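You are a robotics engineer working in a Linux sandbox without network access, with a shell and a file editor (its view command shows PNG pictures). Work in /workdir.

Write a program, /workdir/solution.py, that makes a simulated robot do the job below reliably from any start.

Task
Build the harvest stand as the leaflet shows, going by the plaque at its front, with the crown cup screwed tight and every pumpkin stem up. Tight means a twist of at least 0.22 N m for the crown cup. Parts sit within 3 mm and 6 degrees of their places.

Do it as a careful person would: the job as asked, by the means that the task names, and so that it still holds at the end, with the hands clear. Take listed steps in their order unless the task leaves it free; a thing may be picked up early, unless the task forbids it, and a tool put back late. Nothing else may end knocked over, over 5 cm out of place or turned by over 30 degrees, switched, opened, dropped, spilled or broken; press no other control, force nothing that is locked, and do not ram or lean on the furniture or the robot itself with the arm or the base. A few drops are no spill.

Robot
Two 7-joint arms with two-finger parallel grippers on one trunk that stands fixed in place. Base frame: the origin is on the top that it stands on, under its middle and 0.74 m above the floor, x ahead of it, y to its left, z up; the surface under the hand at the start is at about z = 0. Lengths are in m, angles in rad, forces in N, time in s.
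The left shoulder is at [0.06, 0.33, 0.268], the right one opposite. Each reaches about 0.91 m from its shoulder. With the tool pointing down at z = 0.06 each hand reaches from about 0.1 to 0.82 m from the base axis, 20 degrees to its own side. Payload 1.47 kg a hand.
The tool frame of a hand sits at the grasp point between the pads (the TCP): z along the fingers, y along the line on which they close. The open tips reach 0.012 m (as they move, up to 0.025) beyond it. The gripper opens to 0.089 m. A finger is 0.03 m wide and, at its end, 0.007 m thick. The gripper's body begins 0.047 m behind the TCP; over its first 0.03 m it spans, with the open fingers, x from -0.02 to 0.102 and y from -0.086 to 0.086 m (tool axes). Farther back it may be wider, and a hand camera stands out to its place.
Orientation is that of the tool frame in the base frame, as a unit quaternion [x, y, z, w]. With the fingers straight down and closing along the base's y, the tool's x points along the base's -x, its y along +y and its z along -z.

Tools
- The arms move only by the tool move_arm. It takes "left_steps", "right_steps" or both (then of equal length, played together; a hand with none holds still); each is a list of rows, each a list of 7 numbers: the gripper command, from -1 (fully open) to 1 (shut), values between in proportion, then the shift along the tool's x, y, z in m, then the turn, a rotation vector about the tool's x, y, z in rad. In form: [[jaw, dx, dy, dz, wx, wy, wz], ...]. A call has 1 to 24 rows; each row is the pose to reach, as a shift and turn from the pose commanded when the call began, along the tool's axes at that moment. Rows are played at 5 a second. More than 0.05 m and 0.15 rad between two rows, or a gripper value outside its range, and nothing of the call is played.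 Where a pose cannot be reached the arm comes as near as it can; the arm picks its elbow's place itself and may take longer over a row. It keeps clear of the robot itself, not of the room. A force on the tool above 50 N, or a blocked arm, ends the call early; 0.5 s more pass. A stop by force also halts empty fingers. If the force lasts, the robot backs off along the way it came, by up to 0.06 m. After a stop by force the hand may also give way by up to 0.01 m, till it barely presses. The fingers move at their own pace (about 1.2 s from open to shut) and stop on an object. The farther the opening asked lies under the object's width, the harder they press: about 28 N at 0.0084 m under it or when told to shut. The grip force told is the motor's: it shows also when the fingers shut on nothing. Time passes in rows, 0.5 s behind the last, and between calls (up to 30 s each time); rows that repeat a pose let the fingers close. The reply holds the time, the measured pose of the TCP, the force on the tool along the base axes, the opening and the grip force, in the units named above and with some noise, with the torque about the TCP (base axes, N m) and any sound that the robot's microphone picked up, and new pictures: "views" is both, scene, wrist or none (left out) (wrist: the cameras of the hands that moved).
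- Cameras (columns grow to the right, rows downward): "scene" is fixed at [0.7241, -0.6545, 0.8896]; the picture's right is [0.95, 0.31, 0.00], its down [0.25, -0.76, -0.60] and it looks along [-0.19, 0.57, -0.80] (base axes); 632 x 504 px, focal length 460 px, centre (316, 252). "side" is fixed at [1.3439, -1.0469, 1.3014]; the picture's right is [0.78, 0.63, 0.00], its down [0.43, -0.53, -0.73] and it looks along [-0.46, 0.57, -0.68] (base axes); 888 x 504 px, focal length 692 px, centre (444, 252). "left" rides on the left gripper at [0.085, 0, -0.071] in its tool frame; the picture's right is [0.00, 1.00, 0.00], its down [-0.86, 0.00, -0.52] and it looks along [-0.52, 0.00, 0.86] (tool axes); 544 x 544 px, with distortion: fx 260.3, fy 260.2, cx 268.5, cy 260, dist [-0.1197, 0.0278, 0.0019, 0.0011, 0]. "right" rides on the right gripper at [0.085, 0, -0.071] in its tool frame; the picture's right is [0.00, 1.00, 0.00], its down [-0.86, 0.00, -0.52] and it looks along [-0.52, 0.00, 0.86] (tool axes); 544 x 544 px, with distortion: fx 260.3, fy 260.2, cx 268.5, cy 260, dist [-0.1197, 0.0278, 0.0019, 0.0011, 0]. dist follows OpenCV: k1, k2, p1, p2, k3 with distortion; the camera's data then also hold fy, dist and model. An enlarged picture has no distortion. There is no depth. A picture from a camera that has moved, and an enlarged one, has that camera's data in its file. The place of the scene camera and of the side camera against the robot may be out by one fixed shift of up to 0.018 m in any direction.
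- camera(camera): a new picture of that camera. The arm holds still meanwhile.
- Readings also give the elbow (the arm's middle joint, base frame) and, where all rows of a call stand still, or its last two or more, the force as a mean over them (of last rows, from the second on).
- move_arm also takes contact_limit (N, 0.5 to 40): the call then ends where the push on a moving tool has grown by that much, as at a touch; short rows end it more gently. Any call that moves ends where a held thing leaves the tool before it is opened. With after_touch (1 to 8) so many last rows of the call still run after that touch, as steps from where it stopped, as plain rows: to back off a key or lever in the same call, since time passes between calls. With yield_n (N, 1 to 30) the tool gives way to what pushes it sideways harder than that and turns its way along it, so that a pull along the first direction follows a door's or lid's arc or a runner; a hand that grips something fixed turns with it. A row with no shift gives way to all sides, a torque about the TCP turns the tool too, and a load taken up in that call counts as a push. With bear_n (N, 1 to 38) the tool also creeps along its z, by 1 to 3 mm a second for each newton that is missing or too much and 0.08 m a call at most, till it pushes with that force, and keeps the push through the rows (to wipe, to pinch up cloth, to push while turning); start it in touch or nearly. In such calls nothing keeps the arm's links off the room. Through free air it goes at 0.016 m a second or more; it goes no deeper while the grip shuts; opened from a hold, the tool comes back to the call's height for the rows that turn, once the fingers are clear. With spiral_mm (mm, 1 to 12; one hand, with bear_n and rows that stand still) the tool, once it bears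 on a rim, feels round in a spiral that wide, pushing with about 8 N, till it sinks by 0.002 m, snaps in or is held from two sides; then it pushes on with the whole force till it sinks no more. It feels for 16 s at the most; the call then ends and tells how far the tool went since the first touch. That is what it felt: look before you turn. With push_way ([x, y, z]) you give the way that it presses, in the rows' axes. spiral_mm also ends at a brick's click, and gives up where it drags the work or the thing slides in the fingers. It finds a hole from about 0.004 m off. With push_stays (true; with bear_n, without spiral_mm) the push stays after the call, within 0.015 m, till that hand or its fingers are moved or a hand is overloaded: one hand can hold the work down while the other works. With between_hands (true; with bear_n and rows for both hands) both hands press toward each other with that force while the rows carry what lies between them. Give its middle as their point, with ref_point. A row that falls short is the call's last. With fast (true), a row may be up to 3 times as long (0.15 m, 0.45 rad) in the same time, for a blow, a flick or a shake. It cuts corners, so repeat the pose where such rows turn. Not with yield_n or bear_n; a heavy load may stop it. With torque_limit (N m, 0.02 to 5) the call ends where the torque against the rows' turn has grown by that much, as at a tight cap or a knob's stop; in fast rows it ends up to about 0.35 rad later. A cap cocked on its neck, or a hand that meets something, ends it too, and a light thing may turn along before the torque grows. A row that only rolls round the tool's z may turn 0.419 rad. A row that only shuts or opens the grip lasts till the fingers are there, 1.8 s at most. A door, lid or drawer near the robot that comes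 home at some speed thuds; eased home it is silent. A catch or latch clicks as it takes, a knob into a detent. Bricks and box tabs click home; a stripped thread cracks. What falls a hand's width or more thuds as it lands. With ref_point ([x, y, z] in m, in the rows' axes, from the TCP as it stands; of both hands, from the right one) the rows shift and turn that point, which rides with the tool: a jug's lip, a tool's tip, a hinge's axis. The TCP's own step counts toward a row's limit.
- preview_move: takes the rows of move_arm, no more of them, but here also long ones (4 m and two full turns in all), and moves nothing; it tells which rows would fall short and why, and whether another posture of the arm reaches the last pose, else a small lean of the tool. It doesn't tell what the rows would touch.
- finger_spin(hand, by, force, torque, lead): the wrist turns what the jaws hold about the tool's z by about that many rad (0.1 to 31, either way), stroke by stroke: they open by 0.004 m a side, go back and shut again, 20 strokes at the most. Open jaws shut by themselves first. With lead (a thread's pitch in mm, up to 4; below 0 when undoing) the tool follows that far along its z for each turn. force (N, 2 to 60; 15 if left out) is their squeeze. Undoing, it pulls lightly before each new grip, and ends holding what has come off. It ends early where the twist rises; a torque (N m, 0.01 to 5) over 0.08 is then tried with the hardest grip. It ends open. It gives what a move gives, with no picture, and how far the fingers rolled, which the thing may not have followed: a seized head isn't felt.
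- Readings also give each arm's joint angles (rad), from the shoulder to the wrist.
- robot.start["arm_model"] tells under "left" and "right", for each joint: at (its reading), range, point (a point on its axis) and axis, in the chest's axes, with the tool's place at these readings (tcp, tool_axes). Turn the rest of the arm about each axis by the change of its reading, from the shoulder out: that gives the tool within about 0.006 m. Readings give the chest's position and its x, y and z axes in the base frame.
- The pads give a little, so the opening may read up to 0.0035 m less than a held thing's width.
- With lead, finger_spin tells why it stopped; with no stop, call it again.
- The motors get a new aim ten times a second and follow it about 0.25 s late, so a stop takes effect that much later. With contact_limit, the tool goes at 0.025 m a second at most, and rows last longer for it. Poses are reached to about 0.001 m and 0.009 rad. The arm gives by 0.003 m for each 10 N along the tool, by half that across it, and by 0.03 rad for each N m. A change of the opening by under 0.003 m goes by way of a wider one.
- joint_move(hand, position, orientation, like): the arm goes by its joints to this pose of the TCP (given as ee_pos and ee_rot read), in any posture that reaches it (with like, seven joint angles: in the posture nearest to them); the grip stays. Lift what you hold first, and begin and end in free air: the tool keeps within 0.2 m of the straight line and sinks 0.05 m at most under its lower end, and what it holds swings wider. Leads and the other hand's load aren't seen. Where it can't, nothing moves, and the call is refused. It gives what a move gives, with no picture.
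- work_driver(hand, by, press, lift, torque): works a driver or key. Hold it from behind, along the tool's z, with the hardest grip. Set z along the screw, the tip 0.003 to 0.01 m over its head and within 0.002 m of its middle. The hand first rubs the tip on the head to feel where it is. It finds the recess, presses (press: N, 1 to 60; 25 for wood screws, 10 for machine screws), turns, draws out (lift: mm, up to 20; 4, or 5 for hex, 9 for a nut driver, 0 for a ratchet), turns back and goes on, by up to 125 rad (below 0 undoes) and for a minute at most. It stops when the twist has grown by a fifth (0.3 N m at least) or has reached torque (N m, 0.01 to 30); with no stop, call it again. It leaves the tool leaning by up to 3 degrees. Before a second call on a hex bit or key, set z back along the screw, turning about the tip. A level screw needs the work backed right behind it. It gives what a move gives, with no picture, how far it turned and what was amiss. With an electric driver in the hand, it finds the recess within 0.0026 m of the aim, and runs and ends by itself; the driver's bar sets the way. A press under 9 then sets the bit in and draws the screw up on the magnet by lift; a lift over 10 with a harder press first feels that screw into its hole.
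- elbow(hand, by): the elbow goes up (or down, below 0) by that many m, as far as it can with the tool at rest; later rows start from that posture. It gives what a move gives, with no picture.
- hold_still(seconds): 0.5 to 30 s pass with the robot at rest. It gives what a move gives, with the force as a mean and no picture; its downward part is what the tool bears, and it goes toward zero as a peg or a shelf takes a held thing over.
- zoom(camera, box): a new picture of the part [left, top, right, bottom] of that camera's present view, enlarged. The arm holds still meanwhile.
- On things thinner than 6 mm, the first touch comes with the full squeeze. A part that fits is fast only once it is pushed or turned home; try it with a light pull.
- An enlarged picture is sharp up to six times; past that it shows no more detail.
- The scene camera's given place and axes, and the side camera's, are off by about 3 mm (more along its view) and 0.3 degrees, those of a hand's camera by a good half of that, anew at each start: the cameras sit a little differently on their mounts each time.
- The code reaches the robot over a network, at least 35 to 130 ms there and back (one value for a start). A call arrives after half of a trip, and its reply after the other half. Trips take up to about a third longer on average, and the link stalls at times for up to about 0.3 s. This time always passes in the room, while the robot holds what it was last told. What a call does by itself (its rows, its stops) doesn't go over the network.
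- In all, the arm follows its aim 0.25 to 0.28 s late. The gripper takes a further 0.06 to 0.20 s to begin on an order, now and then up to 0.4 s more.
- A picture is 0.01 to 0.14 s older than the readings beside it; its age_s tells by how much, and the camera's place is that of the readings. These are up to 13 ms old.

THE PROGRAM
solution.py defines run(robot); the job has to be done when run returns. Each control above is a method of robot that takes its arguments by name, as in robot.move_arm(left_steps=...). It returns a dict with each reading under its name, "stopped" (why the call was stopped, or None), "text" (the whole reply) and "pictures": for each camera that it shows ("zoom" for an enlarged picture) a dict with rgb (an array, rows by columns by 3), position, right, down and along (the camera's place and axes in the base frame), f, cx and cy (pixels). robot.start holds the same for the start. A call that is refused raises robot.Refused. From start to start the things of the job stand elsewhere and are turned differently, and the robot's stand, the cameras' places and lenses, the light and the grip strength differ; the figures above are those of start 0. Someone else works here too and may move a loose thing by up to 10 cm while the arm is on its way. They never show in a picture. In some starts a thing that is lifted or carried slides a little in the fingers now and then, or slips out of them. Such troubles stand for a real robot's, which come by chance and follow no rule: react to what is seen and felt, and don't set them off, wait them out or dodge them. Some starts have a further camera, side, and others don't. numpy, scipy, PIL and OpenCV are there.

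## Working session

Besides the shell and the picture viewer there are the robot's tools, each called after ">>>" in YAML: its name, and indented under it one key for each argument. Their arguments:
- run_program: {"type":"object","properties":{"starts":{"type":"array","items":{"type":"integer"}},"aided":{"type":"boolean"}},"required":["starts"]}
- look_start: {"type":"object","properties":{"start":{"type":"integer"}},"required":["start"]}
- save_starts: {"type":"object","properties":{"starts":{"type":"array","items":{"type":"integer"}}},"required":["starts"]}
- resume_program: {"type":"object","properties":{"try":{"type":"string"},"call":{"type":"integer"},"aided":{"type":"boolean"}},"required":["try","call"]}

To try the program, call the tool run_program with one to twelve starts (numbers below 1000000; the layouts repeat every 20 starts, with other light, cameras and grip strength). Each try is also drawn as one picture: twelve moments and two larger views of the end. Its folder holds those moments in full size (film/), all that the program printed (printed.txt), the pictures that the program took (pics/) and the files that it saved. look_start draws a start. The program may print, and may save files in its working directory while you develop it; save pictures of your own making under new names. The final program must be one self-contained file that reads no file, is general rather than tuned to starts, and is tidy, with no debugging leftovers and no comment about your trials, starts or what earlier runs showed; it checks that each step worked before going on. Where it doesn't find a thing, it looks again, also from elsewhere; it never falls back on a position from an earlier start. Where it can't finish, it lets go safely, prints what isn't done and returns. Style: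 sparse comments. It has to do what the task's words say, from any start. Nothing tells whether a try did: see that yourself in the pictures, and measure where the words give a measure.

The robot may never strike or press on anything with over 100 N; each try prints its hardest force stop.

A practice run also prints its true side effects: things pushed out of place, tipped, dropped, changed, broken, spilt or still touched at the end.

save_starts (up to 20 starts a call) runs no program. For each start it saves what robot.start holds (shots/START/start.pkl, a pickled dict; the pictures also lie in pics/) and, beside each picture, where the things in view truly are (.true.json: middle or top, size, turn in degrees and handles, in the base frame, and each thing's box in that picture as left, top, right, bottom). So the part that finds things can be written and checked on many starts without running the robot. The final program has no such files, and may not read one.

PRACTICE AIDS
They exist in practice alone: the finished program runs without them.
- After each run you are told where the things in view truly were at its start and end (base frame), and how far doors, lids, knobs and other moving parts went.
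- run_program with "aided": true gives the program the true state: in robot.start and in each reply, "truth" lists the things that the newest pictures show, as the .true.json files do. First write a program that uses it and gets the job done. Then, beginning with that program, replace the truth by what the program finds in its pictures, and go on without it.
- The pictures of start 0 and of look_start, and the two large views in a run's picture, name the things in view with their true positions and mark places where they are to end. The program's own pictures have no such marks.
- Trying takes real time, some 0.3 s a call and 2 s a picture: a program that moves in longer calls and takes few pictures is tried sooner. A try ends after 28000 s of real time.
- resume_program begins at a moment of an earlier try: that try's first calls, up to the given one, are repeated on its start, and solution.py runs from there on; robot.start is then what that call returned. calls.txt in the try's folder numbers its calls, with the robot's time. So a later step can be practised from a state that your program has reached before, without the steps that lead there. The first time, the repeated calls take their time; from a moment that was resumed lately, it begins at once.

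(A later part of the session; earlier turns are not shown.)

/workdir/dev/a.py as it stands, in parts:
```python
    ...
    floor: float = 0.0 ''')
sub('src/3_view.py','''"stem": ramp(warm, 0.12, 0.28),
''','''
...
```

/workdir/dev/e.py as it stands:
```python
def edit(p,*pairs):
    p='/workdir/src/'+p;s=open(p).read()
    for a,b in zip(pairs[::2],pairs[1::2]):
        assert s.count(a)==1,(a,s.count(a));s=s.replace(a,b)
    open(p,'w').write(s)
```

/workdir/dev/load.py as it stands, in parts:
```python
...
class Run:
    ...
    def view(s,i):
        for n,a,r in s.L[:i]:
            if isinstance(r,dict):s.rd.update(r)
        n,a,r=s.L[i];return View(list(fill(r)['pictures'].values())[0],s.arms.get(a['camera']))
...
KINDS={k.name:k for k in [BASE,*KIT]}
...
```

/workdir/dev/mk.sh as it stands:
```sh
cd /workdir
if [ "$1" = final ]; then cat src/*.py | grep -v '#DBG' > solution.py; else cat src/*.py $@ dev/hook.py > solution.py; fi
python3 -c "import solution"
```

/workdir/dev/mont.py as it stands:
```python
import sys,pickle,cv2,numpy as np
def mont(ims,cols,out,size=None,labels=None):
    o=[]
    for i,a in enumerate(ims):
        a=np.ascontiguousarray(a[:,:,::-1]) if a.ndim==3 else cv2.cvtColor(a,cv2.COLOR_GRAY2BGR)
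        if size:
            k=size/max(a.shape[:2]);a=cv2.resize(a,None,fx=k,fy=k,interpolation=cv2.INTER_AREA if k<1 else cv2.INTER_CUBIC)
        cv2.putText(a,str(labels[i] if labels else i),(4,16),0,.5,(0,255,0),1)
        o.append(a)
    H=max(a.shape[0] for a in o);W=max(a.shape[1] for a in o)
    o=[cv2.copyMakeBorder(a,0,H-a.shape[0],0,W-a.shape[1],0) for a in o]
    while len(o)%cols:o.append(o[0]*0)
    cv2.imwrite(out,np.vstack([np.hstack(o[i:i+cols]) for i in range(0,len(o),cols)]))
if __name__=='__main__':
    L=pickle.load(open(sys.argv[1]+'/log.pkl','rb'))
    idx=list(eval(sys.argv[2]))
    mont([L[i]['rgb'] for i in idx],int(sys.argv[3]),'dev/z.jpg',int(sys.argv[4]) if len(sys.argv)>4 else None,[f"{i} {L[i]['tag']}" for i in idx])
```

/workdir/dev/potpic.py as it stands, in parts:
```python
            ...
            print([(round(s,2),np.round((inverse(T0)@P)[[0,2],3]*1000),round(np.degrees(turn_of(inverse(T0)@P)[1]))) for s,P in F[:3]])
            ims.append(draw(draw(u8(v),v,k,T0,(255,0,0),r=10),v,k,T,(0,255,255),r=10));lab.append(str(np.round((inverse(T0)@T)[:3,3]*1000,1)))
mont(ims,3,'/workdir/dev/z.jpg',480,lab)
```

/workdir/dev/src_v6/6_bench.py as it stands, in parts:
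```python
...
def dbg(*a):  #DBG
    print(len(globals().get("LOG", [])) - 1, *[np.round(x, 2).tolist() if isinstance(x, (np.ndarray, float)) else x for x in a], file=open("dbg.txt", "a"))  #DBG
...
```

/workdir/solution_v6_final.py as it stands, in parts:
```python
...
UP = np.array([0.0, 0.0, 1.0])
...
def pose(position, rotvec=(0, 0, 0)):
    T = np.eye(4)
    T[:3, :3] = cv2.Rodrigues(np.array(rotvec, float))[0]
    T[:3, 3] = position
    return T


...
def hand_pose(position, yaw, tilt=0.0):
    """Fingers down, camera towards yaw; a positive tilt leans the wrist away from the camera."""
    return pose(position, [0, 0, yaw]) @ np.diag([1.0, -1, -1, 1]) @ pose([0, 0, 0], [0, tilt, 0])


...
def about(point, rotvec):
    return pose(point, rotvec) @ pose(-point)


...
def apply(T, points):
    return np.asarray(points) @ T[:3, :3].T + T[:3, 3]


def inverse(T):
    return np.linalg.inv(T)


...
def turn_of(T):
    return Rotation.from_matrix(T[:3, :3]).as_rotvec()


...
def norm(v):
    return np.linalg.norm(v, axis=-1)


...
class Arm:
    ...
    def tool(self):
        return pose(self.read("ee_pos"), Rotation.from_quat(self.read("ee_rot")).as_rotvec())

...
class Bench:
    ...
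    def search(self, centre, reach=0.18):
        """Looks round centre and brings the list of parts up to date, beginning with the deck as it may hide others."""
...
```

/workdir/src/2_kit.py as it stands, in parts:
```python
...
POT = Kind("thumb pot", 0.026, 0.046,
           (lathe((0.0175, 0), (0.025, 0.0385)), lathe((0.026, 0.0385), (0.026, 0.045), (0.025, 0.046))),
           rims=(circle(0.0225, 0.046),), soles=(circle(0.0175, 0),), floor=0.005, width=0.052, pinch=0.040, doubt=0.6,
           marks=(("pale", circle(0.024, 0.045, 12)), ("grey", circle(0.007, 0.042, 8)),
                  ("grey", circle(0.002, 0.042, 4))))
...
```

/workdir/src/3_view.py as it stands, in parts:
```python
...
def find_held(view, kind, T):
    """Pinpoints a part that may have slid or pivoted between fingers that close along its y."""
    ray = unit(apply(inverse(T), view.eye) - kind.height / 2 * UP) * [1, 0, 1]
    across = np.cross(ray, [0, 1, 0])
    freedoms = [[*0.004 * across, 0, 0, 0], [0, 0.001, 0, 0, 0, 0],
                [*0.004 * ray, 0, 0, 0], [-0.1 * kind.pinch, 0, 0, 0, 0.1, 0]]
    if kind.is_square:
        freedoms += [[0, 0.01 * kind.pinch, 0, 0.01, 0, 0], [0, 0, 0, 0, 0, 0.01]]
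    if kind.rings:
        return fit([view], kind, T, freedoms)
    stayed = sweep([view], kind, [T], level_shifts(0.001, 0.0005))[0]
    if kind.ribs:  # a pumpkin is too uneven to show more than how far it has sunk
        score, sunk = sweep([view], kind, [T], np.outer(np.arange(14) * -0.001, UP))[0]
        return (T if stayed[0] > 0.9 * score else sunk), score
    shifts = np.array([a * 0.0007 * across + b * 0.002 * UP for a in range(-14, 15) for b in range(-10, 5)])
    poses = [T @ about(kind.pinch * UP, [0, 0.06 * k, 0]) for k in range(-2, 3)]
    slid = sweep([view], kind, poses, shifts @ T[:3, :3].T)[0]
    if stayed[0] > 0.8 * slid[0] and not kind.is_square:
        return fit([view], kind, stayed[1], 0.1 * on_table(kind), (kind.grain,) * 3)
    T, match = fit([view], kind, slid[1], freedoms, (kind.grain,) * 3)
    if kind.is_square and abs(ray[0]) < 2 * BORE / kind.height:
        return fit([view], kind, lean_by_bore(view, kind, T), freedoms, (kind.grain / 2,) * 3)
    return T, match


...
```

```bash
cd /workdir; cat src/1_geom.py src/2_*.py
```

```text
"""Builds the harvest stand of the leaflet, working from the hand cameras."""
from contextlib import suppress
from copy import copy
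from dataclasses import dataclass, replace
from functools import cache, cached_property
from itertools import product

import cv2
import numpy as np
from scipy.ndimage import gaussian_filter1d, grey_dilation, maximum_filter1d
from scipy.optimize import least_squares
from scipy.spatial.transform import Rotation

PI = np.pi
UP = np.array([0.0, 0.0, 1.0])


# ---------------------------------------------------------------- geometry

def pose(position, rotvec=(0, 0, 0)):
    T = np.eye(4)
    T[:3, :3] = cv2.Rodrigues(np.array(rotvec, float))[0]
    T[:3, 3] = position
    return T


def upright(x, y, z, yaw=0.0):
    return pose([x, y, z], [0, 0, yaw])


def hand_pose(position, yaw, tilt=0.0):
    """Fingers down, camera towards yaw; a positive tilt leans the wrist away from the camera."""
    return pose(position, [0, 0, yaw]) @ np.diag([1.0, -1, -1, 1]) @ pose([0, 0, 0], [0, tilt, 0])


def hand_angles(T):
    return np.arctan2(T[0, 1], -T[1, 1]), np.arctan2(T[2, 0], -T[2, 2])


def about(point, rotvec):
    return pose(point, rotvec) @ pose(-point)


def raised(T, dz):
    return pose([0, 0, dz]) @ T


def apply(T, points):
    return np.asarray(points) @ T[:3, :3].T + T[:3, 3]


def inverse(T):
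    return np.linalg.inv(T)


def yaw_of(T):
    return np.arctan2(T[1, 0], T[0, 0])


def turn_of(T):
    return Rotation.from_matrix(T[:3, :3]).as_rotvec()


def wrap(angle, period=2 * PI):
    return (angle + period / 2) % period - period / 2


def heading(angle):
    return np.stack([np.cos(angle), np.sin(angle), 0 * angle], -1)


def norm(v):
    return np.linalg.norm(v, axis=-1)


def unit(v):
    return v / np.maximum(norm(v), 1e-12)[..., None]


def circle(r, z, n=48):
    return r * heading(np.arange(n) * 2 * PI / n) + z * UP


def square(half, z):
    return np.array([[half, half, z], [-half, half, z], [-half, -half, z], [half, -half, z]])


def lathe(*profile):
    return np.vstack([circle(r, z) for r, z in profile])


def prism(half, z0, z1):
    return np.vstack([square(half, z0), square(half, z1)])


def between(A, B, n):
    """n poses leading from A (left out) to B."""
    turn = turn_of(inverse(A) @ B)
    return [pose(s * (B[:3, 3] - A[:3, 3])) @ A @ pose([0, 0, 0], s * turn)
            for s in np.arange(1, n + 1) / n]


# ---------------------------------------------------------------- the kit

MAT_TOP = 0.008
BASE_TOP = 0.024
POST_TOP, STUD_TOP = 0.1911, 0.206
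BORE = 0.00875
LEANS = (0.0, -0.13, -0.26, 0.17, 0.33, 0.48)


@dataclass(frozen=True, eq=False)
class Kind:
    """A part's shape, in a frame at the middle of its foot."""
    name: str
    radius: float
    height: float
    solids: tuple          # convex pieces, as vertices
    skin: str = "grey"     # the colour that it has from all sides
    rims: tuple = ()       # closed edges that show from above
    soles: tuple = ()      # and from below
    rings: tuple = ()      # brass rings: bearing, distance, mean radius
    ring_wall: float = 0.0
    ring_height: float = 0.0
    marks: tuple = ()      # colours and points that have them when it stands, the main colour first
    crest: tuple = ()      # such marks that tell its top from its bottom
    crest_from: float = 0.2  # least cosine between its axis and a view that shows the crest
    ribs: tuple = ()       # meridians along which creases may run
    floor: float = 0.0     # height at which other parts stand on or in it
    width: float = 0.0     # between the pads
    pinch: float = 0.0     # height at which the pads hold it
    deeper: float = 0.0    # how much lower they hold it where nothing is in their way
    tilts: tuple = LEANS   # leans of the hand that suit it
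    grain: float = 0.001   # how far its true outline may stray from this shape
    doubt: float = 0.38    # the rating that other things may get when they are taken for it
    is_square: bool = False

    @cached_property
    def hull(self):
        return np.vstack([*self.solids, circle(self.radius, 0)] if self.rings else self.solids)

    @cached_property
    def middle(self):
        return self.hull[:, 2].max() / 2 * UP

    @property
    def least_match(self):
        """The share of its outline that has to match; a crest that shows is evidence by itself."""
        return 0.3 if self.crest else 0.45


def pumpkin(name, skin, stem_colour, radius, bulge, height, stem, pinch, marks, **more):
    def profile(angles, sink):
        return zip(radius - bulge + (bulge - sink) * np.cos(angles), height / 2 + (height / 2 - sink) * np.sin(angles))

    ribs = np.stack([circle(r, z) for r, z in profile(np.linspace(-1.75, 1.75, 15), 0.0015)], 1)
    crest = ((stem_colour, circle(0.004, height - 0.001, 8)), (skin, circle(0.013, height - 0.001, 12)))
    return Kind(name, radius, height + stem, (lathe(*profile(np.linspace(-PI / 2, PI / 2, 13), 0.0)),), skin,
                marks=marks, crest=crest, ribs=tuple(ribs), width=2 * radius, pinch=pinch, grain=0.002, **more)


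def spacer(name, width, height, pinch, tilts):
    half = width / 2 - 0.0003
    return Kind(name, 0.707 * width, height, (prism(half, 0, height),), "brown",
                rims=(square(half, height), square(BORE, height)), soles=(square(half, 0), square(BORE, 0)),
                marks=(("wood", circle(width / 4 + 0.006, height, 12)), ("hole", circle(0.005, height, 8))),
                width=width, pinch=pinch, tilts=tilts, doubt=0.62, is_square=True)


BASE = Kind("stand base", 0.119, BASE_TOP,
            (prism(0.00775, BASE_TOP, POST_TOP), lathe((0.00375, POST_TOP), (0.00375, 0.2052), (0.003, STUD_TOP))),
            rims=(circle(0.003, STUD_TOP),), floor=BASE_TOP, ring_wall=0.00245, ring_height=0.0056,
            rings=tuple((k * PI / 3, 0.085, 0.02195 if k % 2 else 0.02895) for k in range(6)))
POT = Kind("thumb pot", 0.026, 0.046,
           (lathe((0.0175, 0), (0.025, 0.0385)), lathe((0.026, 0.0385), (0.026, 0.045), (0.025, 0.046))),
           rims=(circle(0.0225, 0.046),), soles=(circle(0.0175, 0),), floor=0.005, width=0.052, pinch=0.040, doubt=0.6,
           marks=(("pale", circle(0.024, 0.045, 12)), ("grey", circle(0.007, 0.042, 8)),
                  ("grey", circle(0.002, 0.042, 4))))
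PLUG = Kind("thyme plug", 0.021, 0.081, (lathe((0.0131, 0.0004), (0.0143, 0.002), (0.0202, 0.0438)),), "dark",
            rims=(circle(0.0179, 0.0475), circle(0.0206, 0.0438)), width=0.0412, pinch=0.048, deeper=0.006,
            marks=(("green", circle(0.009, 0.072, 12)),), doubt=0.32,
            crest=(("green", circle(0.011, 0.068, 24)),), crest_from=-0.6)
WHITE = pumpkin("white pumpkin", "grey", "olive", 0.026, 0.0145, 0.0368, 0.006, 0.022,
                (("pale", circle(0.018, 0.028, 12)), ("stem", circle(0.002, 0.040, 4))), deeper=0.0025, doubt=0.25)
LONG = spacer("long spacer", 0.036, 0.095, 0.081, (0.7,))
DECK = Kind("round deck", 0.082, 0.012, (prism(0.0137, 0.008, 0.024),),
            rims=(square(0.0137, 0.024), square(BORE, 0.024)), floor=0.008, ring_wall=0.002, ring_height=0.0047,
            rings=tuple((k * PI / 2, 0.0545, 0.0247) for k in range(4)),
            width=0.028, pinch=0.0225, tilts=(0.5,), doubt=0.5, is_square=True)
CUP = Kind("candle cup", 0.0225, 0.022,
           (lathe((0.020, 0), (0.0223, 0.0036), (0.0223, 0.0205), (0.0213, 0.022)),), "yellow",
           rims=(circle(0.0167, 0.022), circle(0.0213, 0.022)), floor=0.004, width=0.045, pinch=0.020, doubt=0.52,
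           soles=(circle(0.0208, 0),), marks=(("yellow", circle(0.0195, 0.021, 16)),))
CANDLE = Kind("candle", 0.015, 0.046,
              (lathe((0.0135, 0), (0.015, 0.0015), (0.015, 0.044), (0.0135, 0.046)),), "yellow",
              rims=(circle(0.0135, 0.046),), soles=(circle(0.0135, 0),), width=0.030, pinch=0.036, doubt=0.48,
              marks=(("yellow", circle(0.011, 0.015, 8)), ("wax", circle(0.010, 0.045, 8))),
              crest=(("thin", np.outer((0.050, 0.0515, 0.053), UP)),), crest_from=-0.15)
ORANGE = pumpkin("orange pumpkin", "orange", "not orange", 0.0218, 0.0098, 0.0307, 0.009, 0.023,
                 (("orange", circle(0.016, 0.020, 16)),), deeper=0.0045)
SHORT = spacer("short spacer", 0.028, 0.050, 0.044, (0.0, 0.25, 0.5, 0.7))
CROWN = Kind("crown cup", 0.0275, 0.031,
             (lathe((0.0133, 0), (0.0133, 0.015)), lathe((0.022, 0.015), (0.0271, 0.0205), (0.0271, 0.030))), "yellow",
             rims=(circle(0.0243, 0.031),), soles=(circle(0.0133, 0),), floor=0.0205, width=0.055, pinch=0.026,
             tilts=(0.0, 0.25, 0.5), doubt=0.48,
             marks=(("yellow", np.vstack([circle(0.025, 0.029, 16), circle(0.01, 0.029, 4)])),))
ON_POST = (LONG, DECK, SHORT, CROWN)
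KIT = {DECK: 1, POT: 3, PLUG: 3, WHITE: 3, ORANGE: 3, CANDLE: 2, CROWN: 1, CUP: 2, LONG: 1, SHORT: 1}
```

```bash
cd /workdir; sed -n 1,330p src/7_job.py
```

```text
# ---------------------------------------------------------------- the job

ATTEMPTS = 30
RIGHTING_TILTS = np.linspace(-0.6, 1.1, 13)
PLAY, TOLERANCE = 0.001, 0.003
NUDGE = 0.05
PITCH_MM = 1.25
TIGHTENING, PROOF = 0.45, 0.27      # N m: asked of the wrist, and then to be measured on the cup


@dataclass(eq=False)
class Step:
    """A place of the leaflet: seat is in the frame of the part under it, which is met entry above the seat."""
    kind: Kind
    under: "Step" = None
    seat: np.ndarray = None
    entry: float = 0.0
    part: Part = None
    tries: int = 0
    failed_picks: int = 0

    @property
    def support(self):
        return self.under.part

    @property
    def ideal(self):
        return (self.support.pose if self.under.kind in (BASE, CROWN) else self.under.ideal) @ pose(self.seat)

    @property
    def goal(self):
        """The seat, with its play used to make up for the errors of the parts under it."""
        seat = self.support.pose @ pose(self.seat)
        error = (self.ideal - seat)[:3, 3] * [1, 1, 0]
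        return pose(unit(error) * min(norm(error), PLAY * (self.kind not in ON_POST))) @ seat

    @property
    def is_adjustable(self):
        return self.kind not in (PLUG, *ON_POST)


def leaflet(base):
    """The steps of the leaflet in their order; the rings are counted from the plaque."""
    def in_rings(kind, plate, first):
        return [Step(kind, plate, distance * heading(bearing) + plate.kind.floor * UP, plate.kind.ring_height)
                for bearing, distance, _ in plate.kind.rings[first::2]]

    def inside(kind, holders):
        return [Step(kind, h, h.kind.floor * UP, h.kind.height - h.kind.floor) for h in holders]

    def on_post(kind, z):
        return [Step(kind, base, z * UP, (STUD_TOP if kind is CROWN else POST_TOP) - z)]

    pots, deck, crown = in_rings(POT, base, 1), on_post(DECK, 0.119), on_post(CROWN, 0.1925)
    cups = in_rings(CUP, deck[0], 1)
    return (pots + inside(PLUG, pots) + in_rings(WHITE, base, 0) + on_post(LONG, BASE_TOP) + deck
            + cups + inside(CANDLE, cups) + in_rings(ORANGE, deck[0], 0)
            + on_post(SHORT, 0.143) + crown + inside(ORANGE, crown))


class Builder(Bench):
    def __init__(self, robot):
        super().__init__(robot)
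        self.steps = leaflet(Step(BASE))
        self.busy = None
        self.reviewed = False
        self.failed_grips = 0
        self.tightness = 0.0

    # ---- choosing a grip

    def best_yaw(self, arm, part, T, tilt, spare, rise):
        """The cost and the hand's yaw for holding the part where it stands at T."""
        kind, foot = part.kind, T[:3, 3]
        body = hand_points(kind.width + spare)
        cylinders = [c for c in self.obstacles(part)
                     if c[4] > foot[2] + 0.012 and (norm(c[:2] - foot[:2]) > 0.01 or c[2] < 0.012)]
        yaws = yaw_of(T) + np.arange(0, 2 * PI, PI / 2 if kind.is_square else PI / 18)
        if kind is DECK and self.carries(part):  # the fingers do not fit between the hub and the candles
            yaws = yaws[1::2]
        return min((self.awkwardness(arm, grip_pose(kind, foot, yaw, tilt), body, cylinders, rise)
                    + 0.1 * abs(wrap(yaw - arm.bearing(foot))), yaw) for yaw in yaws)

    def plan(self, part, step):
        """The arm, its tilt and its yaws at both ends that suit a step best."""
        options = []
        for arm, tilt in product(self.arms, part.kind.tilts):
            pick_cost, pick_yaw = self.best_yaw(arm, part, part.pose, tilt, 0.022, 0.12)
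            place_cost, place_yaw = self.best_yaw(arm, part, step.goal, tilt, 0.012, step.entry + 0.05)
            cost = pick_cost + place_cost + 2 * abs(tilt) + norm((part.foot - arm.shoulder)[:2])
            options.append((cost, arm, tilt, pick_yaw, place_yaw))
        return cheapest(options)[1:]

    def plan_spot(self, arm, part, tilt):
        """The cost, a place where a part has stood and the hand's yaw for setting this one down there."""
        def cost(spot, yaw):
            if_it_topples = min(arm.strain(raised(grip_pose(kind, spot, yaw, -0.35), 0.05)), 3)
            return self.awkwardness(arm, grip_pose(kind, spot, yaw, tilt), body, cylinders, 0.1) + if_it_topples

        kind, cylinders = part.kind, self.obstacles(part)
        body = hand_points(kind.width + 0.02)
        cramped = [max(kind.radius + 0.02 - clearance(spot[None] - UP, cylinders), 0) / 0.005 for spot in self.spots]
        options = [(crowding ** 2 + cost(spot, yaw), spot, yaw)
                   for crowding, spot in zip(cramped, self.spots) if crowding < min(cramped) + 2
                   for yaw in np.arange(0, 2 * PI, PI / 9)]
        return cheapest(options)

    def plan_righting(self, part):
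        """The arm, grip, width and final tilt that get a stray part into the clear, and as upright as can be."""
        kind, axis = part.kind, part.pose[:3, 2]
        hull = apply(part.pose, np.vstack([kind.hull, kind.height * UP]))
        centre = apply(part.pose, min(kind.pinch, kind.middle[2] + 0.013) * UP)
        ground = self.obstacles(part) + [TABLE]
        tall = [c for c in ground if c[4] > centre[2] + 0.08]
        side = min(part.pose[:3, :2].T, key=lambda v: abs(v[2])) if kind.is_square else np.cross(UP, axis)
        yaws = np.arctan2(side[1], side[0]) + np.arange(0, 2 * PI, PI / 2 if kind.is_square else PI / 12)
        options = []
        for arm in self.arms:
            end_costs = np.array([self.plan_spot(arm, part, tilt)[0] for tilt in RIGHTING_TILTS])
            for yaw, tilt in product(yaws, RIGHTING_TILTS):
                across = heading(yaw + PI / 2)
                width, skew = np.ptp(hull @ across), np.arcsin(min(abs(axis @ across), 1))
                middle = centre + ((hull @ across).min() + width / 2 - centre @ across) * across
                grip = hand_pose(middle, yaw, tilt) @ pose([0, 0, -PAD])
                body = np.vstack([hand_points(width), hand_points(width + 0.014)])
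                points = apply(grip, body)
                lift = max((ceiling(points, ground, 0.001) + 0.002 - points[:, 2]).max(), 0)
                lean = np.arctan2(axis @ heading(yaw), axis[2]) + tilt - RIGHTING_TILTS
                costs = np.minimum(end_costs, 30) + 14 * ramp(np.arccos(np.cos(lean) * np.cos(skew)), 0.1, PI) ** 0.5
                cost = (costs.min() + (lift / 0.007) ** 2 + 8 * np.sin(2 * skew) ** 2 + 99 * (width > OPEN - 0.012)
                        + self.awkwardness(arm, grip, body, tall, 0.1) + 0.5 * abs(tilt))
                options.append((cost, arm, raised(grip, min(lift, 0.02)), width, RIGHTING_TILTS[costs.argmin()]))
        dbg("   righting cost", float(min(o[0] for o in options)))  #DBG
        return cheapest(options)[1:]

    def plan_levelling(self, deck):
        """Likewise for the deck, which can be held by its hub alone."""
        body = hand_points(DECK.width + 0.014)
        tall = [c for c in self.obstacles(deck) if c[4] > deck.foot[2] + 0.012]
        options = []
        for arm, tilt in product(self.arms, (-0.4, 0.0, 0.5)):
            end_cost = self.plan_spot(arm, deck, tilt)[0]
            for quarter in range(4):
                grip = deck.pose @ grip_pose(DECK, 0 * UP, quarter * PI / 2, tilt)
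                cost = end_cost + self.awkwardness(arm, grip, body, tall, 0.1) + 10 * grip[2, 2]
                options.append((cost, arm, grip, DECK.width, tilt))
        return cheapest(options)[1:]

    def plan_nudge(self, part):
        """The arm and both ends of a push with shut fingers that takes a part away from its neighbours."""
        hull, middle = apply(part.pose, part.kind.hull), apply(part.pose, part.kind.middle)
        ground = self.obstacles(part) + [TABLE]
        walls = [c for c in ground if c[4] > hull[:, 2].min() + 0.012 and c[3] < hull[:, 2].max()] + [MAST]
        tall = [c for c in ground if c[4] > middle[2] + 0.08]
        body, options = hand_points(0.0), []
        for bearing in np.arange(0, 2 * PI, PI / 12):
            way = heading(bearing)
            behind = ((middle - bounds(part.kind, part.pose)) @ way).max() + 0.02
            room = [clearance(hull - UP + s * way, walls) for s in np.linspace(0, NUDGE, 4)]
            merit = (150 * min(room[-1], 0.035) + 600 * (min(room) - room[0])
                     - 20 * norm((self.spots - middle - NUDGE * way)[:, :2]).min())
            for arm, quarter, tilt in product(self.arms, range(4), (0.0, 0.6)):
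                start = hand_pose(middle - behind * way, bearing + quarter * PI / 2, tilt) @ pose([0, 0, -0.018])
                end = pose((NUDGE + 0.01) * way) @ start
                points = np.vstack([apply(T, body) for T in (start, *between(start, end, 4))])
                lift = max((ceiling(points, ground, 0.003) + 0.003 - points[:, 2]).max(), 0)
                cost = (lift / 0.005) ** 2 + sum(self.awkwardness(arm, T, body, tall, 0.1) for T in (start, end))
                options.append((cost + tilt - merit, arm, raised(start, lift), raised(end, lift)))
        dbg("   nudge cost", float(min(o[0] for o in options)))  #DBG
        return cheapest(options)[1:]

    # ---- handling

    def measure_held(self, arm):
        """Measures how the part lies between the fingers."""
        kind = self.held.kind
        view = arm.look(bounds(kind, arm.tool @ self.in_hand, 0.016))
        T, _ = find_held(view, kind, view.tool @ self.in_hand)
        change = inverse(view.tool @ self.in_hand) @ T  #DBG
        dbg("   held", change[:3, 3] * 1000, np.degrees(turn_of(change)), _, arm.gap * 1000)  #DBG
        self.in_hand = inverse(view.tool) @ T

    def pick(self, arm, part, yaw, tilt):
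        kind, turn = part.kind, yaw - yaw_of(part.pose)
        deeper = kind.deeper * (self.off_stand(part.foot) > 0)
        hold = grip_pose(kind, -deeper * UP, turn, tilt)
        hover = kind.height - kind.pinch + deeper + 0.028 + 0.012 * (kind is DECK)
        arm.opening = kind.width + (0.010 if kind is DECK else 0.022)
        self.travel(arm, raised(part.pose @ hold, hover + 0.06))
        part.pose, match = pinpoint([self.look_at(arm, part, 0.03)], kind, part.pose, 0.018)
        dbg("  far", match)  #DBG
        if match > kind.least_match:
            arm.move(raised(part.pose @ hold, hover))
            part.pose, match = pinpoint([self.look_at(arm, part, 0.014)], kind, part.pose)
        dbg("  pick", part.foot * 1000, match)  #DBG
        if match <= kind.least_match:
            raise Trouble(f"the {kind.name} is not where it was")
        arm.move(raised(part.pose @ hold, hover), part.pose @ hold, contact_limit=5)
        arm.grip(kind.width)
        dbg("   gap", arm.gap * 1000, float(arm.read("finger_force")), (inverse(part.pose @ hold) @ arm.tool)[:3, 3] * 1000, arm.read("ft_force"))  #DBG
        self.held, part.support = part, None
        self.in_hand = pose(apply(inverse(arm.tool), part.foot) * [1, 0, 1], -turn_of(hand_pose(UP, 0.0, tilt)))
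        arm.move(raised(arm.tool, 0.004), raised(arm.tool, 0.02))
        self.measure_held(arm)

    def sight(self, arm, support, points=None):
        """Measures a part that carries others, or is about to."""
        view = self.look_at(arm, support, points=points)
        T, match = fit([view], support.kind, support.pose, on_table(support.kind) * [0.3, 0.3, 0, 0, 0, 0.05])
        dbg("   support", (T - support.pose)[:2, 3] * 1000, np.degrees(yaw_of(inverse(support.pose) @ T)), match, len(outline(view, support.kind, T)[0]), support.kind.name, np.degrees(yaw_of(inverse(self.base.pose) @ T)))  #DBG
        if match < 0.42:
            raise Trouble(f"the {support.kind.name} is not where it was")
        self.shift(support, T)

    def lower(self, arm, step, seated):
        """Lowers the held part to its seat, feeling for the bore where it goes over the post."""
        def above():
            return arm.tool[2, 3] - seated[2, 3]

        on_post = step.kind in ON_POST
        over_rim = step.goal[2, 3] + step.entry + 0.001 - apply(seated, hand_points(arm.gap))[:, 2].min()
        end, limit = (-0.001, 6) if on_post else (max(over_rim, -0.001), 4)
        heights = np.r_[np.arange(step.entry - 0.002, end + 0.003, -0.02), end + 0.003, end + 0.001, end, end]
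        arm.play([raised(seated, height) for height in heights], contact_limit=limit)
        dbg("   down", (arm.tool - seated)[:3, 3] * 1000, arm.read("ft_force"))  #DBG
        deep_enough = 0.0095 if step.kind is CROWN else end + 0.004
        for _ in range(3):
            if above() > deep_enough and on_post:
                arm.play([arm.tool] * 3, bear_n=8, spiral_mm=3, push_way=(-arm.tool[2, :3]).tolist())
                dbg("   spiral", (arm.tool - seated)[:3, 3] * 1000, LOG[-1][2]["stopped"])  #DBG
            elif above() > deep_enough:
                arm.play([raised(arm.tool, 0.003)])
                dbg("AGAIN")  #DBG
            if above() > deep_enough:
                arm.play([raised(arm.tool, height - above()) for height in heights[-4:]], contact_limit=limit)
                dbg("   down", (arm.tool - seated)[:3, 3] * 1000, arm.read("ft_force"))  #DBG
        if above() > deep_enough:
            raise Trouble(f"the {step.kind.name} did not go down to its seat")
        if not on_post:  # corrections are made just off the seat, or they would drag the deck round
            arm.settle(raised(seated, above() + 0.002 * (end < 0.002)), self.in_hand[:3, 3], 0.0006)

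    def place(self, arm, step, yaw):
        part, kind = self.held, step.kind
        turn = upright(0, 0, 0, yaw - yaw_of(step.goal))

        def aim(height):
            return raised(step.goal @ turn @ inverse(self.in_hand), height)

        aside = 0.13 * heading(yaw + arm.side * PI / 2) if kind is DECK else -0.045 * heading(yaw)
        self.travel(arm, pose(aside * (kind in ON_POST)) @ aim(step.entry + 0.05))
        self.sight(arm, step.support, apply(self.base.pose, POST_END) if kind in ON_POST else None)
        self.measure_held(arm)
        if kind in ON_POST:
            arm.move(aim(step.entry + 0.05))
        arm.move(aim(step.entry + 0.003), contact_limit=4)
        self.measure_held(arm)
        arm.settle(aim(step.entry + 0.002), self.in_hand[:3, 3], 0.0004 if kind.is_square else 0.0008)
        self.lower(arm, step, aim(0.0))
        if kind is CROWN:
            self.screw(arm, step)
        step.part, part.support, part.pose = part, step.support, step.goal
        self.release(arm)

    def release(self, arm, spare=0.012):
        kind = self.held.kind
        arm.set_opening(max(kind.width, arm.loaded * arm.gap) + spare)
        self.held = None
        arm.move(raised(arm.tool, 0.02), raised(arm.tool, kind.height - kind.pinch + 0.06 + 0.06 * (kind is DECK)))

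    def set_down(self, arm, tilt):
        """Sets the held part down in a free place, from where it has to be found anew."""
        part = self.held
        _, spot, yaw = self.plan_spot(arm, part, tilt)
        T = hand_pose([0, 0, 0], yaw, tilt)
        lowest = apply(T, np.vstack([apply(self.in_hand, part.kind.hull), hand_points(arm.gap)]))[:, 2].min()
        T = pose(spot - [*apply(T @ self.in_hand, part.kind.middle)[:2], lowest]) @ T
        self.travel(arm, raised(T, 0.08))
        arm.play([raised(T, height) for height in (0.01, 0.004, 0.0, -0.003, -0.003)], contact_limit=4)
        dbg("   set down", spot * 1000, np.degrees([yaw, tilt]), (arm.tool - T)[:3, 3] * 1000, arm.read("ft_force"))  #DBG
        part.pose = arm.tool @ self.in_hand
        self.release(arm)
        self.lose(part)
        found = self.examine(part.kind, part.pose)
        if not found or found.fallen:
            arm.mishaps.append(T)

    def right(self, part):
        """Takes up a part that has fallen or is in the way, and stands it in a free place."""
        arm, grip, width, tilt = self.plan_levelling(part) if part.kind is DECK else self.plan_righting(part)
        dbg("RIGHT", part.kind.name, arm.name, grip[:3, 3] * 1000, np.degrees(hand_angles(grip)), np.degrees(tilt), width * 1000)  #DBG
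        self.busy = arm, part
        self.failed_grips += 1
        arm.opening = width + 0.014
        self.travel(arm, raised(grip, 0.14))
        arm.play([raised(grip, height) for height in (0.03, 0.01, 0.003, 0.0, 0.0)], contact_limit=4)
        dbg("   at", (arm.tool - grip)[:3, 3] * 1000, arm.read("ft_force"))  #DBG
        if arm.tool[2, 3] > grip[2, 3] + 0.012:
            raise arm.mishap(grip, "met something")
        arm.move(raised(arm.tool, 0.001))
        arm.grip(width, 0.005)
        dbg("   gap", arm.gap * 1000, arm.read("ft_force"))  #DBG
        self.held, self.in_hand = part, inverse(arm.tool) @ part.pose
        arm.move(raised(arm.tool, 0.03), contact_limit=12)
        self.failed_grips = 0
        self.set_down(arm, tilt)

    def nudge(self, part):
        """Pushes a part that the fingers cannot get round a little way into the open."""
        arm, start, end = self.plan_nudge(part)
        dbg("NUDGE", part.kind.name, arm.name, start[:3, 3] * 1000, end[:3, 3] * 1000, np.degrees(hand_angles(start)))  #DBG
        self.busy, self.failed_grips = (arm, part), 0
        arm.opening = 0.002
        self.travel(arm, raised(start, 0.14))
        arm.move(start, contact_limit=4)
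        arm.play([end], contact_limit=4)
        dbg("   pushed", (arm.tool - start)[:3, 3] * 1000, arm.read("ft_force"))  #DBG
        free = pose(0.1 * (start - end)[:3, 3]) @ arm.tool
        arm.move(free, raised(free, 0.1))
        self.lose(part)
        self.search(apply(part.pose, part.kind.middle) + (free - start)[:3, 3])

    def screw(self, arm, step):
        """Starts the crown cup on its thread, runs it down, and measures the twist that it then holds."""
        axis = step.goal
        arm.play([axis @ upright(0, 0, 0, -0.1 * k) @ inverse(axis) @ arm.tool for k in range(1, 13)], bear_n=4)
        dbg("   started", (arm.tool @ self.in_hand - axis)[:3, 3] * 1000, LOG[-1][2]["stopped"])  #DBG
        foot = np.r_[axis[:2, 3], axis[2, 3] + 0.007]
        arm.set_opening(CROWN.width + 0.012)
        for _ in range(8):
            with suppress(Trouble):
```

```bash
cd /workdir/dev; cp ../src/3_view.py /tmp/3_view.bak; python3 - <<'E'
from e import edit
edit('3_view.py','''        freedoms += [[0, 0.01 * kind.pinch, 0, 0.01, 0, 0], [0, 0, 0, 0, 0, 0.01]]
    if kind.rings:
''','''        freedoms += [[0, 0.01 * kind.pinch, 0, 0.01, 0, 0], [0, 0, 0, 0, 0, 0.01]]
    if kind is POT:  # its narrow rim may also cock between the pads
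        freedoms += [[0, 0.05 * kind.pinch, 0, 0.05, 0, 0]]
    if kind.rings:
''','''    poses = [T @ about(kind.pinch * UP, [0, 0.06 * k, 0]) for k in range(-2, 3)]
''','''    poses = [T @ about(kind.pinch * UP, [0.1 * cock, 0.06 * pivot, 0])
             for pivot in range(-2, 3) for cock in ((-1, 0, 1) if kind is POT else (0,))]
''')
E
sed -i 's/lab.append(str(np.round((inverse(T0)@T)\[:3,3\]\*1000,1)))/lab.append(str(np.round((inverse(T0)@T)[:3,3]*1000,1)));print("NEW",(inverse(T0)@T)[:3,3]*1000,np.degrees(turn_of(inverse(T0)@T)),s)/' potpic.py; time python3 potpic.py
```

```text
[(0.53, array([-16.,  -8.]), 7), (0.52, array([-13.,  -5.]), 10), (0.51, array([-9., -5.]), 3)]
NEW [-0.52  3.73  1.22] [ 4.52 -0.41 -0.02] 0.8487721681594849
028_start47 135 held [-0.4, 0.35, -0.0] [0.0, 0.0, -0.0] 0.56 49.2
028_start47 136 down [0.71, 0.69, 2.03] [-1.0, 0.4, -0.4]
028_start47 141 placed 0.43
028_start47 141 TROUBLE the thumb pot does not show in its place
[(0.57, array([-7., -4.]), 3), (0.54, array([-9., -4.]), 7), (0.53, array([-11.,  -4.]), 10)]
NEW [-0.99 -1.17 -0.01] [ 0.  0. -0.] 0.7095810174942017
033_start6 134 held [0.2, 0.19, 0.0] [-0.0, -0.0, 0.0] 0.62 49.2
033_start6 137 down [0.33, 1.03, 2.0] [0.3, -0.5, 0.8]
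033_start6 141 placed 0.54
033_start6 141 check thumb pot [-2.69, 3.21] 0.0
[(0.6, array([-7., -4.]), 3), (0.56, array([-8., -4.]), 7), (0.53, array([-11.,  -4.]), 10)]
NEW [-0.16 -3.44  1.07] [-4.23  0.2  -0.01] 0.9223341345787048
033_start12 129 held [1.74, -0.75, 5.55] [-0.0, -0.87, -0.0] 0.62 48.8
033_start12 131 down [0.68, 0.43, 1.87] [-0.1, 0.7, 0.8]
033_start12 135 placed 0.54
033_start12 135 check thumb pot [-2.28, 3.65] -0.0
real	0m1.239s
user	0m1.373s
sys	0m0.092s
```

```bash
cd /workdir/dev; cat > potall.py <<'E'
from load import *
import re
N=0
for d in sorted(os.path.basename(p) for a in sys.argv[1:] for p in glob.glob('/workdir/runs/'+a+'*')):
    if not os.path.exists(f'/workdir/runs/{d}/dbg.txt'): continue
    try: R=Run(d)
    except Exception as e: continue
    cur=None;out=[]
    for l in open(f'/workdir/runs/{d}/dbg.txt'):
        m=re.match(r'\d+ (\w[\w ]+?) (left|right) tilt (\S+)',l);w=l.split()
        if m: cur=(KINDS[m[1]],m[2],float(m[3])) if 'pot' in m[1] else None;continue
        if not cur or not w[0].isdigit(): continue
        i=int(w[0]);k,h,t=cur
        if w[1]=='pick': foot=np.array(eval(re.search(r'\[.*?\]',l)[0]))/1000
        elif w[1]=='gap':
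            r=R.L[i][2];tool=pose(r[h+'_ee_pos'],Rotation.from_quat(r[h+'_ee_rot']).as_rotvec())
            ih0=ih=pose(apply(inverse(tool),foot)*[1,0,1],-turn_of(hand_pose(UP,0.,t)));old=np.zeros(3)
        elif w[1]=='held':
            v=R.view(i);T,s=find_held(v,k,v.tool@ih);ih=inverse(v.tool)@T;old+=eval(re.search(r'\[.*?\]',l)[0]);C=inverse(ih0)@ih;new=C[:3,3]*1000;N+=1
            if norm(new-old)>1.2 or abs(turn_of(C)[0])>.02:out.append('\n  %d old %s m%s new %s rot %s m%.2f'%(i,old,w[-2],new,np.degrees(turn_of(C)),s))
        elif w[1] in('TROUBLE','DROP'): cur=None
    if out: print(d,''.join(out))
print(N)
E
time python3 potall.py 033 034 035 038 039
```

```text
033_start12 
  127 old [-7.3   0.06 -3.28] m0.67 new [-0.16 -3.44  1.07] rot [-4.23  0.2  -0.01] m0.92
  129 old [-5.56 -0.69  2.27] m0.62 new [ 0.3  -5.65  5.82] rot [-7.06  1.02 -0.08] m0.94
  145 old [ 6.35 -0.27  1.14] m0.43 new [ 3.39 -4.73 -1.05] rot [-6.28 -7.1  -0.02] m0.66
  150 old [ 5.94 -0.51  1.14] m0.46 new [ 3.27 -5.08 -1.07] rot [-6.28 -7.1  -0.02] m0.59
  152 old [ 5.66 -0.97  1.14] m0.5 new [ 3.55 -4.73 -1.04] rot [-6.28 -7.1  -0.02] m0.63
033_start16 
  130 old [-0.79 -0.85  0.01] m0.51 new [-4.    3.77 -0.9 ] rot [ 4.88  2.09 -0.04] m0.73
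  132 old [-0.78 -0.81  0.01] m0.52 new [-3.85  3.99 -0.89] rot [ 4.88  2.09 -0.04] m0.74
033_start6 
  132 old [-6.06  0.19 -3.42] m0.57 new [-0.9  -2.5   0.19] rot [-3.33  0.59 -0.03] m0.90
  134 old [-5.86  0.38 -3.42] m0.62 new [-0.88 -2.5   0.19] rot [-3.33  0.59 -0.03] m0.91
  165 old [ 3.94 -0.55 -0.57] m0.45 new [ 3.33 -4.19 -1.44] rot [-6.06 -7.23 -0.  ] m0.66
  170 old [ 2.37 -1.6  -0.57] m0.5 new [ 2.33 -4.77 -1.56] rot [-6.06 -7.23 -0.  ] m0.60
  172 old [ 2.28 -2.27 -0.57] m0.54 new [ 2.54 -4.97 -1.53] rot [-6.06 -7.23 -0.  ] m0.60
034_start61 
  82 old [-2.16  0.22 -9.78] m0.83 new [-2.43  2.51 -9.9 ] rot [ 3.71  1.94 -0.01] m0.84
  84 old [-2.13  0.27 -9.78] m0.8 new [-2.35  2.61 -9.9 ] rot [ 3.71  1.94 -0.01] m0.82
038_start86 
  132 old [-2.06  1.26  0.  ] m0.65 new [-1.07  3.26  0.92] rot [4.24 0.75 0.04] m0.89
  134 old [-2.08  1.4   0.  ] m0.68 new [-1.09  3.3   0.92] rot [4.24 0.75 0.04] m0.94
343
real	0m54.870s
user	0m52.326s
sys	0m1.614s
```

```bash
cd /workdir; grep -A8 '^130 ' runs/033_start16/dbg.txt | cut -c1-150|head -12; grep -A8 '^132 ' runs/038_start86/dbg.txt | cut -c1-150 | head -12; sed -n 330,547p src/7_job.py | grep -v '#DBG'
```

```text
130    held [-0.94, -0.86, 0.01] [0.0, 0.0, -0.0] 0.51 49.9
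132    held [0.01, 0.04, -0.0] [0.0, 0.0, -0.0] 0.52 49.9
133    down [0.32, 0.16, 4.4] [-0.8, -0.7, 0.4]
133 TROUBLE the thumb pot did not go down to its seat
139    set down [582.66, -354.05, 8.0] [0.0, -0.1] [-0.05, 0.94, 0.18] [-0.3, -0.3, 0.9]
147    examined thumb pot [582.4, -348.55, 30.2] 0.0 0.92
154    stand [0.0, 0.0, 0.0] 0.0 0.87
154    stand [-0.4, 0.0, 0.0] 0.29 0.78
154    stock thumb pot [397.53, -41.86, 24.0] [-0.24, -0.08] 3 0.85
132    held [-1.36, 1.36, -0.0] [0.0, -0.0, 0.0] 0.65 49.1
134    held [-0.02, 0.14, 0.0] [0.0, 0.0, 0.0] 0.68 49.1
137    down [0.06, 0.58, 3.98] [-0.8, -0.8, -0.3]
138 AGAIN
139    down [-0.54, -0.52, 0.38] [0.4, 0.5, -0.7]
143    placed 0.94
143    check thumb pot [1.35, 0.11] -0.0
143 thyme plug right tilt 0.0 [30.0, 47.48]
145   far 0.74
            with suppress(Trouble):
                arm.swing(grip_pose(CROWN, foot, arm.bearing(foot), 0.0))
                reply = arm.call("finger_spin", hand=arm.name, by=15, lead=PITCH_MM, torque=TIGHTENING)
                foot[2] = max(foot[2] - 0.003, axis[2, 3])
                self.tightness = self.twist(arm) if reply["stopped"] else 0.0
                if self.tightness >= PROOF:
                    return
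        raise GiveUp("the crown cup did not come tight")

    @staticmethod
    def twist(arm):
        """The twist that the crown cup bears, in a grip no harder than needed so that the reading stays calm."""
        for squeeze in (0.006, 0.0075):
            arm.set_opening(CROWN.width - squeeze)
            twists = [0.0, 0.0]
            while len(twists) < 8 and min(twists[-2:]) < PROOF:
                arm.play([arm.tool @ upright(0, 0, 0, 0.02)])
                twists.append(arm.read("ft_torque")[2])
            arm.set_opening(CROWN.width + 0.012)
            if min(twists[-2:]) >= PROOF:
                break
        return min(twists[-2:])

    # ---- steps

    def is_done(self, step):
        return step.part in self.parts and step.part.support is not None

    def top_of_post(self):
        """The step of the uppermost part on the post, or else of the base."""
        done = [step for step in self.steps if step.kind in ON_POST and self.is_done(step)]
        return done[-1] if done else self.steps[0].under

    def check(self, step, within):
        """Leaves a part that stands too far from its place to be picked up again."""
        part = step.part
        if step.is_adjustable and not self.carries(part) and norm((part.pose - step.goal)[:2, 3]) > within:
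            part.support = step.part = None

    def install(self, part, step):
        arm, tilt, pick_yaw, place_yaw = self.plan(part, step)
        self.busy = arm, part
        step.failed_picks += 1
        self.pick(arm, part, pick_yaw, tilt)
        step.failed_picks = 0
        self.place(arm, step, place_yaw)
        self.inspect(arm, step)

    def inspect(self, arm, step):
        """Measures a part in its place, and before it the deck, which turns at a light touch."""
        part, top = step.part, self.top_of_post()
        if top.kind is DECK and step is not top:
            self.sight(arm, top.part)
        T, match = pinpoint([self.look_at(arm, part, 0.02)], part.kind, part.pose)
        if match > part.kind.least_match:
            self.shift(part, T)
        elif step.kind not in ON_POST:
            raise Trouble(f"the {part.kind.name} does not show in its place")
        self.check(step, min(0.0015 + 0.0002 * step.tries, 0.0025))

    def is_turned(self, step):
        allowed = 0.022 if step.kind is DECK else 0.06
        return step.kind.is_square and abs(wrap(yaw_of(step.part.pose) - yaw_of(step.goal), PI / 2)) > allowed

    def square_up(self, step):
        """Brings a part that has turned on the post into line, by pinching it."""
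        part = step.part
        arm, tilt, _, yaw = self.plan(part, step)
        grip = grip_pose(part.kind, step.goal[:3, 3], yaw, tilt)
        spare = 0.008 if self.carries(part) else 0.012
        self.busy = arm, part
        arm.opening = part.kind.width + spare
        self.travel(arm, raised(grip, step.entry + 0.03))
        arm.move(grip, contact_limit=5)
        arm.settle(grip, PAD * UP, 0.0004)
        arm.grip(part.kind.width)
        self.held = part
        self.shift(part, step.goal)
        self.release(arm, spare)
        self.inspect(arm, step)

    def lose(self, part):
        self.parts.remove(part)
        self.set_leads(part.foot)

    def recover(self):
        """Rises clear after a trouble, frees the hand, and looks at how things stand."""
        arm, part = self.busy
        if self.held:
            part.pose = arm.tool @ self.in_hand
        near_stand = self.off_stand(part.foot) < 0.08
        arm.call("hold_still", seconds=1.0)
        if not arm.loaded:
            self.held = None
            arm.set_opening(max(arm.gap, part.kind.width + 0.012))
        arm.play([raised(arm.tool, np.clip(HIGH - arm.tool[2, 3], 0, 0.1))])
        if self.held:
            self.set_down(arm, hand_angles(arm.tool)[1])
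        elif part in self.loose(part.kind):
            self.lose(part)
        self.busy = None
        if near_stand:
            self.review()

    def take_stock(self, views, centre, reach):
        """Also notes missing parts that have landed in their seats."""
        super().take_stock(views, centre, reach)
        for step in self.steps:
            vacant = not self.is_done(step) and (step.support is self.base or self.is_done(step.under))
            if vacant and self.missing()[step.kind] and step.kind is not CROWN:
                part = Part(step.kind, step.goal, step.support)
                there = self.verify(views, part)
                if there and any(cresting(view, part.kind, part.pose, IN_PLACE) > UNSEEN for view in views):
                    self.parts.append(part)
                    step.part = part

    def review(self):
        """Looks the stand over."""
        self.search(self.base.foot, 0.18 if any(self.missing().values()) else 0.14)
        for step in filter(self.is_done, self.steps):
            self.check(step, 0.0027)
        self.reviewed = True

    def strays(self, wanted):
        """Loose parts that have to be cleared away before the work can go on."""
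        def in_the_way(part):
            if part.kind is DECK:
                return self.off_stand(part.foot) < 0.07
            seats = [step.goal[:3, 3] for step in self.steps if step.kind is part.kind and step.support]
            seated = any(norm(seat - part.foot) < 0.012 for seat in seats)
            return self.off_stand(part.foot) < 0 and part.kind is not wanted and not seated

        return [part for kind in KIT for part in self.loose(kind) if part.fallen or in_the_way(part)]

    def advance(self, step):
        """Does the next thing that a step needs."""
        candidates = [] if self.strays(step.kind) else self.find(step.kind)
        part = min(candidates, key=lambda part: norm((part.pose - step.goal)[:2, 3]), default=None)
        strays = self.strays(step.kind)
        self.reviewed = False
        if strays:
            stray = max(strays, key=lambda stray: (stray.kind is DECK, stray.foot[2]))
            hemmed_in = self.failed_grips > (1 if stray.foot[2] < 0.06 else 5)
            (self.nudge if hemmed_in else self.right)(stray)
        elif self.is_turned(self.top_of_post()) and step.tries < 6:
            self.square_up(self.top_of_post())
        elif part and step.failed_picks > 2:
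            step.failed_picks = 0
            self.right(part)
        elif part and step is self.next_step():
            self.install(part, step)
        self.busy = None

    def next_step(self):
        return next((step for step in self.steps if not self.is_done(step)), self.steps[-1])

    def work_through(self):
        """Does the steps in their order, looking the stand over before the deck covers it and at the end."""
        while True:
            step = self.next_step()
            step.tries += 1
            if step.tries > ATTEMPTS:
                raise GiveUp(f"the {step.kind.name} could not be set in its place")
            try:
                if self.busy:
                    self.recover()
                elif not self.reviewed and (step.kind is DECK or self.is_done(step)):
                    self.review()
                elif self.is_done(step):
                    return
                else:
                    self.advance(step)
            except Trouble as trouble:
                print(f"{trouble}; trying again")

    def build(self):
        persist(self.survey)
        self.steps[0].under.part = self.base
        for kind in KIT:
            persist(self.find, kind)
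        self.work_through()
        worst, name = max((norm((step.part.pose - step.ideal)[:3, 3]), step.kind.name)
                          for step in self.steps if step.is_adjustable)
        print(f"All parts are on the stand, and the crown cup bore {self.tightness:.2f} N m.")
        if worst > TOLERANCE:
            print(f"Not done: one {name} seems to sit {1000 * worst:.1f} mm from its place.")
        else:
            print(f"The loose parts sit within {1000 * worst:.1f} mm of their places.")

    def let_go(self, arm):
        """Frees a hand, as gently as it can be done, and takes it away from the work."""
        if arm.loaded:
            with suppress(Trouble):
                self.set_down(arm, hand_angles(arm.tool)[1])
        with suppress(Trouble):
            if arm.loaded:
                arm.play([raised(arm.tool, -arm.tool[2, 3])], contact_limit=4)
                self.release(arm)
            self.held = None
            self.park(arm)


def run(robot):
    builder = Builder(robot)
    try:
        builder.build()
    except Exception as reason:
        undone = [step.kind.name for step in builder.steps if not builder.is_done(step)]
        print(f"Stopping, as {reason}. Not in place: {', '.join(undone) or 'nothing that was seen'}.")
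    for arm in sorted(builder.arms, key=lambda arm: arm.tool[2, 3] - arm.loaded):
        builder.let_go(arm)
```

```bash
cd /workdir; sh dev/mk.sh; cat dev/show.sh
```

```text
for d in "$@"; do echo "== $d"; grep -v -E '^[0-9]+ +(held|far|pick|down|support|placed|calib|plaque|check|stock|stand|spin|started|twist) |gap [0-9.]+ [0-9]|tilt -?0|^    ' /workdir/runs/$d/dbg.txt | cut -c1-130; done
```

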